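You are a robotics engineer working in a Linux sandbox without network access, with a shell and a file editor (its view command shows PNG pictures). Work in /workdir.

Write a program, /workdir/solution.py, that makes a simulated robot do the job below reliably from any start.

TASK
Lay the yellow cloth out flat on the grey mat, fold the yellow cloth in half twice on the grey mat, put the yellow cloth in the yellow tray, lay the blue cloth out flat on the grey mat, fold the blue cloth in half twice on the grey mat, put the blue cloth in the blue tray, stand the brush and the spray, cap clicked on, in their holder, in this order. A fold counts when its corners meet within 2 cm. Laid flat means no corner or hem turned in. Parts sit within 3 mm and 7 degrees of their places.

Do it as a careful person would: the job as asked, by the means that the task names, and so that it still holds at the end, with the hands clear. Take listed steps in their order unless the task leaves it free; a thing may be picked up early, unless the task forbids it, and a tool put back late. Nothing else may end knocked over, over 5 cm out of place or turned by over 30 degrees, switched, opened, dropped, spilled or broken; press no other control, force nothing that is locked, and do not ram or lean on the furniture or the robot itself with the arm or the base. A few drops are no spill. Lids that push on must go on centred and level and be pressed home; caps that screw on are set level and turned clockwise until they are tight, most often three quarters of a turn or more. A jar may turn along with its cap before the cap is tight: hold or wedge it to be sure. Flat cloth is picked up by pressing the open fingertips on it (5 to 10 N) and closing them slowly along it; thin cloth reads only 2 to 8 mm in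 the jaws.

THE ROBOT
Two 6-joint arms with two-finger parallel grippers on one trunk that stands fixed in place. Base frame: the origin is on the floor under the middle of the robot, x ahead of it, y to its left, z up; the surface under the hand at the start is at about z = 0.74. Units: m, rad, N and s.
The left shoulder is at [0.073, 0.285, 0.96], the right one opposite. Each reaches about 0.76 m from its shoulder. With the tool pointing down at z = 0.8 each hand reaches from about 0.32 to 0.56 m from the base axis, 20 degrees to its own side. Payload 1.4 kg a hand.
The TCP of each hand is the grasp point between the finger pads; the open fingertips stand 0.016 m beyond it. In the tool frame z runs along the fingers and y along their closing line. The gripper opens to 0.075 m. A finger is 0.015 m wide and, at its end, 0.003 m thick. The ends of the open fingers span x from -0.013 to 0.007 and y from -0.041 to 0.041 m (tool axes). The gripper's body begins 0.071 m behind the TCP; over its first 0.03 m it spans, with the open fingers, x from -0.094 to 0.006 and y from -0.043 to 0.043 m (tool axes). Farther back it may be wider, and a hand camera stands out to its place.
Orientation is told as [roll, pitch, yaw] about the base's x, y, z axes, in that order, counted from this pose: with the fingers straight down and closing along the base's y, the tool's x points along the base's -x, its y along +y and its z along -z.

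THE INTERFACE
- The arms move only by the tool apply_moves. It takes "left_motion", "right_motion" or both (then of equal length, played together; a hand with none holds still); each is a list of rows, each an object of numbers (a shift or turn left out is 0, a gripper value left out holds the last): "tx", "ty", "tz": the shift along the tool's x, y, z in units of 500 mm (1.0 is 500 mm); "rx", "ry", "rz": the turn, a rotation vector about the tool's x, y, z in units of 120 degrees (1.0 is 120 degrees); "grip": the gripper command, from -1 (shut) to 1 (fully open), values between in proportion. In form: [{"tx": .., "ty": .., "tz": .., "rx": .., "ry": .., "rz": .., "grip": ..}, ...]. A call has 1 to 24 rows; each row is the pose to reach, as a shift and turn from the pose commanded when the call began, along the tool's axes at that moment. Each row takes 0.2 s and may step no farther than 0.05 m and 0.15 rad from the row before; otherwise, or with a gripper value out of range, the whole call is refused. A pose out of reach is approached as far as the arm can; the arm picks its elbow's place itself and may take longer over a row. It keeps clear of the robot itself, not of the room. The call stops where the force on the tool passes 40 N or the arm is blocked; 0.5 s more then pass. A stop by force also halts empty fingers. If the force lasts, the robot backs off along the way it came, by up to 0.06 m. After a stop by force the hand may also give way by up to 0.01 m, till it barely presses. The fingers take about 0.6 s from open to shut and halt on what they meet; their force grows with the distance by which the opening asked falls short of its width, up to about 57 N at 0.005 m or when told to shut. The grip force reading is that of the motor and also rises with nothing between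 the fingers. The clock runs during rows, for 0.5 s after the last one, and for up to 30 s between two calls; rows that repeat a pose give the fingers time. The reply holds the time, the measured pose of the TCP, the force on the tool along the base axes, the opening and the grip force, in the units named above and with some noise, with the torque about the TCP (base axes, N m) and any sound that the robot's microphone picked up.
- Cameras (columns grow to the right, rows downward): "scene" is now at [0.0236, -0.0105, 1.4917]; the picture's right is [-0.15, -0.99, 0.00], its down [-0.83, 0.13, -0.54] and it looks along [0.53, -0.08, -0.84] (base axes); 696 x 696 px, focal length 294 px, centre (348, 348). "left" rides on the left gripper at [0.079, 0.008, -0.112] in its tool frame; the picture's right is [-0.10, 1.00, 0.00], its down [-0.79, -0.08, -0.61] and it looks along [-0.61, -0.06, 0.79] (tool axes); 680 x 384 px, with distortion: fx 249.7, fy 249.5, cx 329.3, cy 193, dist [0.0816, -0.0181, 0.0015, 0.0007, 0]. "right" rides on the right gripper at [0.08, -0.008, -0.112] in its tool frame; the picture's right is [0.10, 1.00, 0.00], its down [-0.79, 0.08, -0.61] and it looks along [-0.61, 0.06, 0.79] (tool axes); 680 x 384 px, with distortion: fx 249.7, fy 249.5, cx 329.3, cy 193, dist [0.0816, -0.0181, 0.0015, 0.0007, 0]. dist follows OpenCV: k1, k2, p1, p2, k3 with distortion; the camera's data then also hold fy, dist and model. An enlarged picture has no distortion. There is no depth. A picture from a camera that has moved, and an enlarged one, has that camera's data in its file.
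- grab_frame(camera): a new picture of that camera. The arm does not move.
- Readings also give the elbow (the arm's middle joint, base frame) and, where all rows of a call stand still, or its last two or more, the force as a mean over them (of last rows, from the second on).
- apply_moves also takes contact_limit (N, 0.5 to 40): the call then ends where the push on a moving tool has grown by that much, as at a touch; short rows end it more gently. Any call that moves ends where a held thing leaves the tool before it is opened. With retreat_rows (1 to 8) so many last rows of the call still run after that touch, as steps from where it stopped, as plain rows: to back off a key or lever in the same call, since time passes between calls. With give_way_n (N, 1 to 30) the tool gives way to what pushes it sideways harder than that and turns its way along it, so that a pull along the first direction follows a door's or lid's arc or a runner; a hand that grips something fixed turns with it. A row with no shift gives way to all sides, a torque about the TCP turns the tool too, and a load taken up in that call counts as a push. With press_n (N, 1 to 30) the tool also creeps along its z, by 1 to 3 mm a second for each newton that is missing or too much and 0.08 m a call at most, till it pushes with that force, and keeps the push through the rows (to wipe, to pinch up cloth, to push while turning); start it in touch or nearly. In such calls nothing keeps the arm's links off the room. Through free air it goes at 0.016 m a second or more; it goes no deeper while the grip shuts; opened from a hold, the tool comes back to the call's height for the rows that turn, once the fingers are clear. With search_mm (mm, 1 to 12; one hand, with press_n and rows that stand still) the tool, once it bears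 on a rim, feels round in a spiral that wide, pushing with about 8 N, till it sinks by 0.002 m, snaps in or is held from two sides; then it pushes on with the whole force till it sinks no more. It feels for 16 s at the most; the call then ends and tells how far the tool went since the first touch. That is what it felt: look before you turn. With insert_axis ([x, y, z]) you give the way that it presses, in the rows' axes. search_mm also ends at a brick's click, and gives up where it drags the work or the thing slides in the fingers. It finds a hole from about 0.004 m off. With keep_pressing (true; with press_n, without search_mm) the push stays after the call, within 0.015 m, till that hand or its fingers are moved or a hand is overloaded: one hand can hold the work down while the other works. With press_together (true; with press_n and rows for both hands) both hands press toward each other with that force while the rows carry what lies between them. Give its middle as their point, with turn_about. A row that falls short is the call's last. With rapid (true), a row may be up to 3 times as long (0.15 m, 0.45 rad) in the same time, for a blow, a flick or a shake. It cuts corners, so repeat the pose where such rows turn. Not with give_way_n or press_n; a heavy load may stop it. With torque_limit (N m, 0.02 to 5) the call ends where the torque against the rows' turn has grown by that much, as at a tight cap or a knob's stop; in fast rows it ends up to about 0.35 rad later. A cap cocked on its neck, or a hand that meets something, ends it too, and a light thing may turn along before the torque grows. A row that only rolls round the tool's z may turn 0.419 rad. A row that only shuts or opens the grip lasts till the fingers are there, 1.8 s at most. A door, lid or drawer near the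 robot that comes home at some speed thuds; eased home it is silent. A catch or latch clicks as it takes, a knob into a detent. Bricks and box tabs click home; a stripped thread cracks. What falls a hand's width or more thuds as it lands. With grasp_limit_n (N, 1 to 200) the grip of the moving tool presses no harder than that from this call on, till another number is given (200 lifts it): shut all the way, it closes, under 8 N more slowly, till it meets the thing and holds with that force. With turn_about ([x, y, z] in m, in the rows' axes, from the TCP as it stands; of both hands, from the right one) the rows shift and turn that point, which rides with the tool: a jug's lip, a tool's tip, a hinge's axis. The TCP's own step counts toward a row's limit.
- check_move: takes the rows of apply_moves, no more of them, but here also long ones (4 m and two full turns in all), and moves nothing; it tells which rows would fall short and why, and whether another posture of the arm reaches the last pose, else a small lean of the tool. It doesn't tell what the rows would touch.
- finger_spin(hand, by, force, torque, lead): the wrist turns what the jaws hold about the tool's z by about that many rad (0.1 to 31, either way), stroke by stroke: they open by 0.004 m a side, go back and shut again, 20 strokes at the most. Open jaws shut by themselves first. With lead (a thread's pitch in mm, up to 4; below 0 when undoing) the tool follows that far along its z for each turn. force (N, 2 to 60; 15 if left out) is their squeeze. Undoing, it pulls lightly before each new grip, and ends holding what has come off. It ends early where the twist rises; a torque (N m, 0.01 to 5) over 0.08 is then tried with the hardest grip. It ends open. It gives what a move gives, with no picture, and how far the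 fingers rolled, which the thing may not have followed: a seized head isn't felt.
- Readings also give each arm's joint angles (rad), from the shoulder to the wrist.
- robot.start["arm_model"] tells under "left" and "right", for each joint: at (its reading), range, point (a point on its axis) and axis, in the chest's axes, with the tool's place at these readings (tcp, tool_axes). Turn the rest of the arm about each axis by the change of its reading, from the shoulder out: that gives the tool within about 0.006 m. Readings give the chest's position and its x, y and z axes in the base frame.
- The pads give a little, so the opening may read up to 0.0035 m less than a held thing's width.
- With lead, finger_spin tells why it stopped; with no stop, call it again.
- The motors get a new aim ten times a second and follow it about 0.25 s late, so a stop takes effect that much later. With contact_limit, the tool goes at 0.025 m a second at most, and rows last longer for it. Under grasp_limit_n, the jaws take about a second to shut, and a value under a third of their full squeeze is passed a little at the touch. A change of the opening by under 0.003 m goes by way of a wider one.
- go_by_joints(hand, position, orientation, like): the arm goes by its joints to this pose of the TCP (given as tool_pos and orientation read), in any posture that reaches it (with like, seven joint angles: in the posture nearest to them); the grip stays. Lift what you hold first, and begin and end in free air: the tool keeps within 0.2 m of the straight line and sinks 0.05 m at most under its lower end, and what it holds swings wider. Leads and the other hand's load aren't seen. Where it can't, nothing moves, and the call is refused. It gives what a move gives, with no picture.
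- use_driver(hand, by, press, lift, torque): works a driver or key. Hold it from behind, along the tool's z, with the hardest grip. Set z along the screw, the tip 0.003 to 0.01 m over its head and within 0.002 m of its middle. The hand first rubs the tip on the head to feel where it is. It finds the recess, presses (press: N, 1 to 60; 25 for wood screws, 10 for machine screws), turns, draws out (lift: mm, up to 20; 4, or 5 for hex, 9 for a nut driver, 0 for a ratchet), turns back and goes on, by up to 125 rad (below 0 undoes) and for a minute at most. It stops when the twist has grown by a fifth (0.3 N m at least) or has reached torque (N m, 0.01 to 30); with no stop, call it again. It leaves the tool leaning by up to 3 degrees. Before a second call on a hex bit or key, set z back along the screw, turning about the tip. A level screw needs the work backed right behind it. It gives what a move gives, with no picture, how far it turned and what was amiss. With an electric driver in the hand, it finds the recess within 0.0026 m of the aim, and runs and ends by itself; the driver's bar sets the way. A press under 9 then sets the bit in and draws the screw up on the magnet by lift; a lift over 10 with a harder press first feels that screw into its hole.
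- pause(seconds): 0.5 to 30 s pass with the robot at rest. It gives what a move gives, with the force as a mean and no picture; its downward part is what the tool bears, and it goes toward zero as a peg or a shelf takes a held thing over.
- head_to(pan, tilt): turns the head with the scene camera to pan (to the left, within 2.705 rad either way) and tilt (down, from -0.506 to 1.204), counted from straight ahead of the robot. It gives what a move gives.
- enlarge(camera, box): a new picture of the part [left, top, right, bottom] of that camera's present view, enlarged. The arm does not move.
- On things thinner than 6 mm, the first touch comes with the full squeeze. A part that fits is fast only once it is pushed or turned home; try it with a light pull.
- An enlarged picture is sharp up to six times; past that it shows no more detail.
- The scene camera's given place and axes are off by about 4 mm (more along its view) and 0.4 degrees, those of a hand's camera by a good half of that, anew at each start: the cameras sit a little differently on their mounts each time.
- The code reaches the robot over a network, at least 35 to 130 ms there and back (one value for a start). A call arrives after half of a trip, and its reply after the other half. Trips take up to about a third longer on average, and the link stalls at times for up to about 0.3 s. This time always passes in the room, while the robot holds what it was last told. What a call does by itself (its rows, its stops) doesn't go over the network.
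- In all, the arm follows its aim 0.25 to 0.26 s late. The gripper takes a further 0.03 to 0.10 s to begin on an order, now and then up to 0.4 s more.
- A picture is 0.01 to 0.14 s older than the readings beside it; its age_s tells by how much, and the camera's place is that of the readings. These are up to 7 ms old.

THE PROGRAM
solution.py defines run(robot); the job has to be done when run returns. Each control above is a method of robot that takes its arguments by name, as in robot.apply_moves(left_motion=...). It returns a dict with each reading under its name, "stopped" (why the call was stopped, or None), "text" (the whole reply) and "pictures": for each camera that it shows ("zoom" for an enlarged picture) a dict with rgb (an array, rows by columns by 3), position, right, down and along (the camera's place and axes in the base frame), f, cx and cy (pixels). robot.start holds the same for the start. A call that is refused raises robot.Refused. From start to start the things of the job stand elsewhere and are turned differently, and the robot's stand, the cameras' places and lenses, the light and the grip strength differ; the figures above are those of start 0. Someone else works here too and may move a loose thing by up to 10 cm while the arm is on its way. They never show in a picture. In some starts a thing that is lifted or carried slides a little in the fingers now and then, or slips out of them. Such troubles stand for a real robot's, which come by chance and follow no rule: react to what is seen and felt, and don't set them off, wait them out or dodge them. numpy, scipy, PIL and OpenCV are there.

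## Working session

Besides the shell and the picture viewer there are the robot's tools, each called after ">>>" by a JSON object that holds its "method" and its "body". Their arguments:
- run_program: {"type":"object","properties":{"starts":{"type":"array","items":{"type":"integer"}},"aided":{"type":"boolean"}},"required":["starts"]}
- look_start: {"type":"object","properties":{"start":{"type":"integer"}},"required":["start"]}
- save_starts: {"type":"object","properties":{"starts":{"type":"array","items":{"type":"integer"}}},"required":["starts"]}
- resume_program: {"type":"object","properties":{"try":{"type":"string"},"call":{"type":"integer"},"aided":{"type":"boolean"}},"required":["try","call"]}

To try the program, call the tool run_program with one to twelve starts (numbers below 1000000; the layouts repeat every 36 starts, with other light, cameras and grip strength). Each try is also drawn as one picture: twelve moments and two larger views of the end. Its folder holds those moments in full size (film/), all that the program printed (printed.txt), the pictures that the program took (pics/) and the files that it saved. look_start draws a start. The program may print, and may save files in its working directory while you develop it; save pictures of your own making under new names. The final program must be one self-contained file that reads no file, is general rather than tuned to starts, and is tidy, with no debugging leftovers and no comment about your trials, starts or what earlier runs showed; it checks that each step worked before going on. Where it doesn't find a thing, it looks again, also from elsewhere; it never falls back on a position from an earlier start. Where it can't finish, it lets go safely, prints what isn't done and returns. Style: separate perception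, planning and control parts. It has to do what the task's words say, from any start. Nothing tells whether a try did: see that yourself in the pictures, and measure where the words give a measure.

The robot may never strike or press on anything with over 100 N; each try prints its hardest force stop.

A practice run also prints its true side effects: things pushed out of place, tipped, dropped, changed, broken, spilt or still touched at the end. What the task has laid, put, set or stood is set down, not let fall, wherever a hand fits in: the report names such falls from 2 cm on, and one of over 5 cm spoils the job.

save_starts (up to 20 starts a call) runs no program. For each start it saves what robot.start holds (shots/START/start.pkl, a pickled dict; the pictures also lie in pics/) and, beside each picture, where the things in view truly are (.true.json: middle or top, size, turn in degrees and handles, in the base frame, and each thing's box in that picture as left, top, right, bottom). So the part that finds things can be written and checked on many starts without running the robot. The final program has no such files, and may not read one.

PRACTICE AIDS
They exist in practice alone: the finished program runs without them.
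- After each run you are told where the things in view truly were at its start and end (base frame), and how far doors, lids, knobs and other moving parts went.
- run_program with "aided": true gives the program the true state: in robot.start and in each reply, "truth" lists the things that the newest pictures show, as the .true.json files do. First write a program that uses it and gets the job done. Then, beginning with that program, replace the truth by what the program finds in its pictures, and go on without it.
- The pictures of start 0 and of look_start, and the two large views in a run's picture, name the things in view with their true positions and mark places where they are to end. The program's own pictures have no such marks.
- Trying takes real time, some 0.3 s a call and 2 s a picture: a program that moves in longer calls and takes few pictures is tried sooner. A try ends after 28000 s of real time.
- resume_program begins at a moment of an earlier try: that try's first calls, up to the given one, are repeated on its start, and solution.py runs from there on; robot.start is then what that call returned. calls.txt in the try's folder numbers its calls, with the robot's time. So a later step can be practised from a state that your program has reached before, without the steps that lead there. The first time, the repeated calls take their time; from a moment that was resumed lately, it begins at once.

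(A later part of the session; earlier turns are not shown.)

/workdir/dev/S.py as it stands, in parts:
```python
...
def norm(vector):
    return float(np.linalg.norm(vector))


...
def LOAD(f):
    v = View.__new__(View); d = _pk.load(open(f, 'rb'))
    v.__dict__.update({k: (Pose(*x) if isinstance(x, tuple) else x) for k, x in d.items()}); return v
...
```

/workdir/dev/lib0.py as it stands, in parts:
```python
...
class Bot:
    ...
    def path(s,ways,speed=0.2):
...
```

View /tmp/a.png

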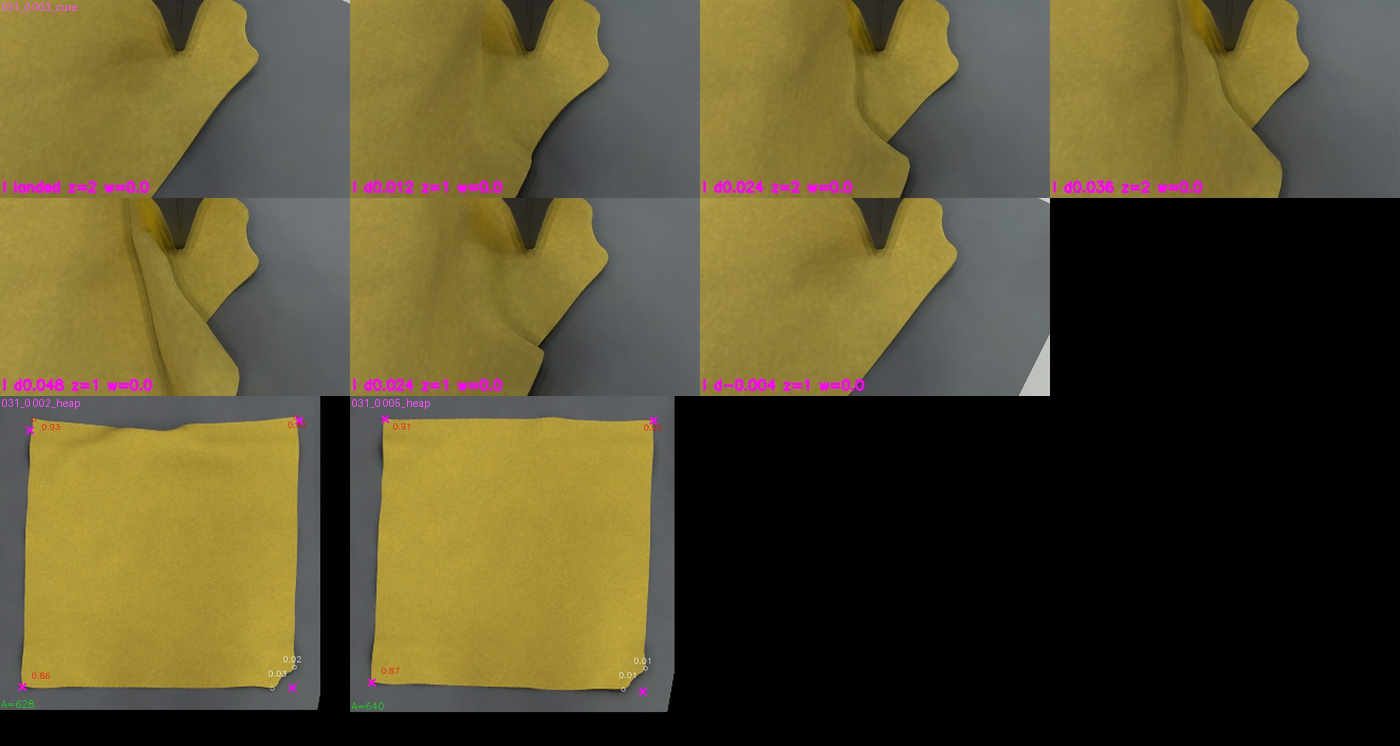

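```bash
cd /workdir && grep -h -B1 '^ gap' runs/024_start*/log.txt | grep -v '^--' | paste - - | python3 -c "
import sys,re,numpy as np
for l in sys.stdin:
    p=re.findall(r'[lr] \[ *([-\d.]+) +([-\d.]+) *\]',l); g=re.search(r'gap ([\d.]+) ([\d.]+)',l)
    if len(p)==2: p=np.array(p,float); print(round((np.linalg.norm(p[0]-p[1])-float(g.group(2)))*1e3),end=' ')
"; echo; grep -h 'SEEN' runs/024_start{0,2,9,12,24,7}/log.txt | cut -c6-125 | head -64
```

```text
-11 4 -21 -33 1 19 -13 7 5 6 -4 7 3 -35 -27 -28 -20 -34 -29 -2 -11 -11 -3 -16 -15 -23 -15 -7 -9 -27 -7 7 -32 -2 3 -24 -3 -3 6 5 3 3 4 -2 3 -1 -10 -11 3 
yellow heap d003 A=293 len [167, 227, 130, 194] cgap [23, 23, 15, 16] hgap 20 tips [0.0, 0.0, 0.0, 0.0] over 164 [#42 t=
yellow dragged d005 A=475 len [253, 222, 177, 251] cgap [19, 24, 6, 9] hgap 14 tips [0.0, 0.0, 0.0, 0.9] over -21 [#53 t
yellow stretch d007 A=583 len [250, 222, 251, 251] cgap [18, 15, 0, 1] hgap 12 tips [0.0, 0.0, 0.9, 0.9] over 16 [#65 t=
yellow stretch d009 A=612 len [248, 246, 246, 258] cgap [18, 15, 4, 4] hgap 9 tips [0.0, 0.0, 0.9, 0.9] over 15 [#76 t=9
yellow laid d014 A=640 len [256, 248, 252, 258] cgap [14, 8, 1, 1] hgap 2 tips [0.0, 0.4, 0.9, 1.0] over -14 [#100 t=128
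yellow laid d019 A=646 len [258, 253, 252, 253] cgap [1, 3, 4, 1] hgap 5 tips [1.0, 0.9, 0.9, 1.0] over -31 [#123 t=158.
yellow fold1 d021 A=320 len [261, 119, 253, 130] cgap [3, 6, 2, 1] hgap 2 tips [1.0, 0.2, 0.9, 0.9] over -19 [#139 t=184
yellow fold2 d029 A=320 len [259, 123, 251, 130] cgap [2, 11, 0, 2] hgap 3 tips [1.0, 0.0, 0.9, 0.9] over -16 [#169 t=21
yellow fold2 d037 A=310 len [243, 126, 254, 125] cgap [0, 5, 3, 4] hgap 6 tips [1.0, 0.1, 0.8, 0.9] over -19 [#202 t=252
yellow fold2 d045 A=191 len [133, 144, 139, 139] cgap [2, 1, 10, 6] hgap 8 tips [1.0, 1.0, 0.3, 0.6] over -49 [#229 t=27
yellow stowed d051 A=190 len [133, 156, 152, 121] cgap [4, 1, 11, 7] hgap 9 tips [0.7, 1.0, 0.6, 0.0] over -56 [#257 t=3
yellow laid d056 A=365 len [139, 247, 164, 242] cgap [1, 7, 9, 16] hgap 8 tips [1.0, 0.9, 0.0, 0.0] over -37 [#282 t=340
yellow laid d061 A=444 len [251, 239, 178, 226] cgap [29, 9, 23, 19] hgap 19 tips [0.0, 0.0, 0.0, 0.0] over -13 [#315 t=
yellow heap d003 A=266 len [157, 241, 150, 151] cgap [20, 22, 35, 7] hgap 19 tips [0.0, 0.0, 0.0, 0.0] over 170 [#40 t=3
yellow dragged d005 A=594 len [261, 242, 231, 249] cgap [3, 20, 8, 16] hgap 7 tips [1.0, 0.0, 0.9, 0.0] over 26 [#51 t=5
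yellow stretch d007 A=618 len [254, 243, 252, 250] cgap [3, 13, 1, 16] hgap 6 tips [1.0, 0.2, 0.9, 0.0] over 25 [#63 t=7
yellow stretch d009 A=626 len [252, 251, 252, 248] cgap [3, 6, 1, 15] hgap 3 tips [1.0, 0.5, 1.0, 0.0] over 25 [#73 t=93
yellow laid d014 A=635 len [252, 256, 255, 246] cgap [11, 1, 6, 1] hgap 3 tips [0.1, 0.9, 0.3, 1.0] over -38 [#96 t=125.
yellow laid d019 A=652 len [257, 253, 255, 258] cgap [1, 5, 0, 14] hgap 4 tips [1.0, 0.3, 1.0, 0.0] over -38 [#120 t=158
yellow laid d024 A=610 len [226, 256, 257, 260] cgap [25, 1, 6, 5] hgap 24 tips [0.0, 1.0, 0.3, 0.9] over -3 [#145 t=192
yellow laid d029 A=621 len [232, 254, 256, 257] cgap [9, 1, 6, 1] hgap 7 tips [0.2, 0.9, 0.3, 1.0] over 8 [#169 t=223.8 
yellow stretch d031 A=629 len [246, 255, 253, 250] cgap [8, 0, 7, 0] hgap 3 tips [0.5, 1.0, 0.3, 1.0] over 10 [#181 t=24
yellow corner_pull d033 A=642 len [253, 253, 253, 254] cgap [3, 1, 7, 1] hgap 2 tips [0.7, 1.0, 0.3, 1.0] over 13 [#193 
yellow shift d035 A=645 len [250, 254, 258, 253] cgap [2, 0, 7, 0] hgap 2 tips [0.7, 1.0, 0.4, 1.0] over -34 [#205 t=274
yellow fold1 d037 A=317 len [259, 122, 256, 123] cgap [5, 7, 2, 2] hgap 7 tips [0.9, 0.2, 0.5, 1.0] over -24 [#222 t=303
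yellow fold2 d045 A=193 len [150, 125, 151, 143] cgap [8, 9, 12, 9] hgap 11 tips [1.0, 0.4, 0.0, 0.3] over -33 [#249 t=3
yellow stowed d051 A=188 len [143, 151, 125, 140] cgap [11, 3, 16, 13] hgap 10 tips [0.5, 0.9, 0.0, 0.0] over -47 [#277 
yellow heap d003 A=302 len [188, 236, 131, 184] cgap [31, 32, 20, 12] hgap 28 tips [0.0, 0.0, 0.0, 0.0] over 186 [#42 t=
yellow dragged d005 A=552 len [269, 232, 208, 256] cgap [5, 28, 17, 8] hgap 18 tips [1.0, 0.0, 0.0, 0.8] over 10 [#54 t=
yellow laid d010 A=640 len [259, 251, 250, 257] cgap [1, 14, 1, 16] hgap 4 tips [1.0, 0.0, 0.9, 0.0] over -33 [#78 t=89.
yellow laid d015 A=645 len [259, 250, 251, 260] cgap [0, 14, 1, 15] hgap 5 tips [0.9, 0.0, 0.9, 0.0] over -37 [#102 t=12
yellow laid d020 A=621 len [258, 245, 253, 248] cgap [4, 2, 10, 7] hgap 7 tips [0.9, 1.0, 0.5, 0.8] over -2 [#127 t=156.
yellow corner_pull d022 A=645 len [255, 259, 255, 250] cgap [4, 3, 2, 5] hgap 4 tips [0.9, 1.0, 0.9, 0.9] over -1 [#139 
yellow fold1 d024 A=328 len [256, 132, 259, 125] cgap [2, 5, 11, 3] hgap 5 tips [0.9, 0.8, 0.0, 0.8] over -17 [#154 t=19
yellow fold2 d032 A=325 len [258, 132, 252, 124] cgap [3, 6, 3, 3] hgap 4 tips [1.0, 0.6, 0.1, 0.7] over -17 [#187 t=231
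yellow fold2 d040 A=322 len [256, 131, 250, 124] cgap [2, 7, 3, 3] hgap 3 tips [1.0, 0.2, 0.1, 0.7] over -17 [#220 t=267
yellow fold2 d048 A=318 len [258, 133, 242, 124] cgap [3, 12, 2, 3] hgap 8 tips [1.0, 0.4, 0.1, 0.7] over -16 [#253 t=30
yellow stowed d053 A=90 len [123, 48, 135, 95] cgap [4, 0, 1, 0] hgap 1 tips [0.8, 1.0, 0.0, 0.0] over 142 [#269 t=323.2
yellow dragged d055 A=391 len [213, 267, 213, 267] cgap [7, 28, 117, 14] hgap 86 tips [1.0, 0.0, 0.0, 0.3] over -19 [#28
yellow laid d060 A=543 len [224, 255, 208, 254] cgap [4, 21, 2, 5] hgap 8 tips [0.9, 0.0, 0.9, 1.0] over -25 [#309 t=375
yellow heap d003 A=305 len [221, 108, 211, 198] cgap [39, 6, 16, 30] hgap 27 tips [0.0, 0.0, 0.0, 0.0] over 160 [#42 t=4
yellow dragged d005 A=541 len [248, 238, 205, 259] cgap [2, 15, 30, 7] hgap 21 tips [1.0, 0.0, 0.0, 1.0] over -18 [#54 t
yellow laid d010 A=641 len [255, 249, 252, 258] cgap [1, 11, 2, 4] hgap 2 tips [0.9, 0.1, 0.8, 0.9] over -30 [#76 t=94.0
yellow laid d015 A=642 len [255, 250, 252, 258] cgap [2, 12, 3, 3] hgap 3 tips [0.9, 0.1, 0.9, 1.0] over -31 [#100 t=124
yellow laid d020 A=645 len [256, 251, 253, 257] cgap [1, 12, 2, 3] hgap 3 tips [1.0, 0.1, 0.9, 1.0] over -27 [#122 t=153
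yellow laid d025 A=585 len [256, 226, 254, 234] cgap [1, 1, 7, 1] hgap 5 tips [0.9, 1.0, 0.8, 1.0] over -14 [#146 t=187.
yellow stretch d027 A=587 len [254, 234, 250, 231] cgap [1, 3, 0, 0] hgap 2 tips [0.8, 0.8, 0.9, 1.0] over -13 [#158 t=2
yellow laid d032 A=530 len [255, 187, 253, 230] cgap [2, 1, 0, 1] hgap 8 tips [0.9, 0.7, 0.9, 0.9] over -31 [#182 t=243.
yellow stretch d034 A=510 len [245, 191, 249, 224] cgap [4, 4, 1, 1] hgap 4 tips [0.8, 0.9, 0.9, 0.9] over -32 [#194 t=2
yellow laid d039 A=587 len [230, 254, 234, 252] cgap [2, 6, 2, 2] hgap 2 tips [0.9, 0.9, 1.0, 0.9] over -30 [#219 t=297.
yellow fold1 d041 A=342 len [261, 138, 249, 134] cgap [6, 8, 4, 1] hgap 4 tips [0.9, 0.6, 0.9, 1.0] over -23 [#236 t=325
yellow fold2 d049 A=186 len [124, 141, 149, 139] cgap [13, 6, 12, 6] hgap 10 tips [0.0, 0.7, 0.7, 0.9] over -27 [#260 t=
yellow stowed d055 A=192 len [141, 145, 146, 132] cgap [8, 14, 5, 12] hgap 7 tips [0.8, 0.0, 0.9, 0.0] over -46 [#289 t=
blue heap d003 A=146 len [160, 165, 279, 42] cgap [1, 9, 52, 0] hgap 17 tips [0.0, 0.0, 0.0, 0.7] over 212 [#42 t=43.0 r
blue dragged d005 A=427 len [253, 226, 198, 177] cgap [8, 17, 33, 17] hgap 22 tips [0.9, 0.0, 0.0, 0.0] over 31 [#53 t=6
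blue laid d010 A=647 len [260, 254, 250, 256] cgap [1, 11, 0, 8] hgap 3 tips [1.0, 0.0, 1.0, 0.7] over -28 [#77 t=94.6 r
blue corner_pull d012 A=644 len [256, 251, 254, 255] cgap [1, 12, 1, 0] hgap 3 tips [1.0, 0.0, 1.0, 0.9] over -32 [#88 t
blue laid d017 A=611 len [264, 271, 253, 207] cgap [1, 12, 3, 1] hgap 8 tips [0.9, 1.0, 0.5, 1.0] over -27 [#112 t=141.6
blue stretch d019 A=606 len [259, 261, 256, 213] cgap [2, 6, 4, 1] hgap 6 tips [0.6, 1.0, 0.6, 1.0] over -20 [#126 t=160
blue laid d024 A=612 len [244, 251, 256, 241] cgap [6, 5, 3, 5] hgap 8 tips [0.9, 0.3, 0.9, 0.5] over -7 [#152 t=196.1 r
blue stretch d026 A=619 len [242, 247, 257, 252] cgap [4, 6, 4, 5] hgap 6 tips [1.0, 0.3, 0.9, 0.6] over -7 [#163 t=211.
blue corner_pull d028 A=634 len [250, 251, 256, 248] cgap [4, 1, 1, 5] hgap 3 tips [1.0, 0.9, 0.9, 0.6] over -4 [#175 t=
blue fold1 d030 A=314 len [258, 121, 250, 129] cgap [2, 5, 9, 3] hgap 11 tips [1.0, 1.0, 0.0, 0.7] over -31 [#191 t=258.
blue fold2 d038 A=173 len [151, 118, 121, 147] cgap [25, 4, 4, 1] hgap 19 tips [0.0, 0.6, 0.0, 0.9] over -68 [#218 t=286
```

```bash
cd /workdir && ls runs/024_start*/d*_{tray,empty}.pk; cat > /tmp/t.py <<'EOF'
import sys,glob; sys.path.insert(0,'/workdir/dev'); from S import *
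rows=[]
for s in (1,24):
    e=LOAD(sorted(glob.glob(f'runs/024_start{s}/d*_empty.pk'))[-1]); t=LOAD(sorted(glob.glob(f'runs/024_start{s}/d*_tray.pk'))[-1])
    a,b=(cv2.GaussianBlur(np.log(v.rgb.astype(np.float32)+8),(0,0),1.2) for v in (e,t)); d=b-a
    ims=[e.rgb,t.rgb,np.clip(128+d*400,0,255).astype(np.uint8)]; rows.append(np.hstack([cv2.resize(i,(450,450)) for i in ims]))
cv2.imwrite('/tmp/a.png',np.vstack(rows)[...,::-1])
EOF
python3 /tmp/t.py
```

```text
runs/024_start0/d046_empty.pk
runs/024_start1/d023_empty.pk
runs/024_start1/d026_tray.pk
runs/024_start12/d050_empty.pk
runs/024_start2/d046_empty.pk
runs/024_start24/d039_empty.pk
runs/024_start24/d042_tray.pk
runs/024_start9/d049_empty.pk
```

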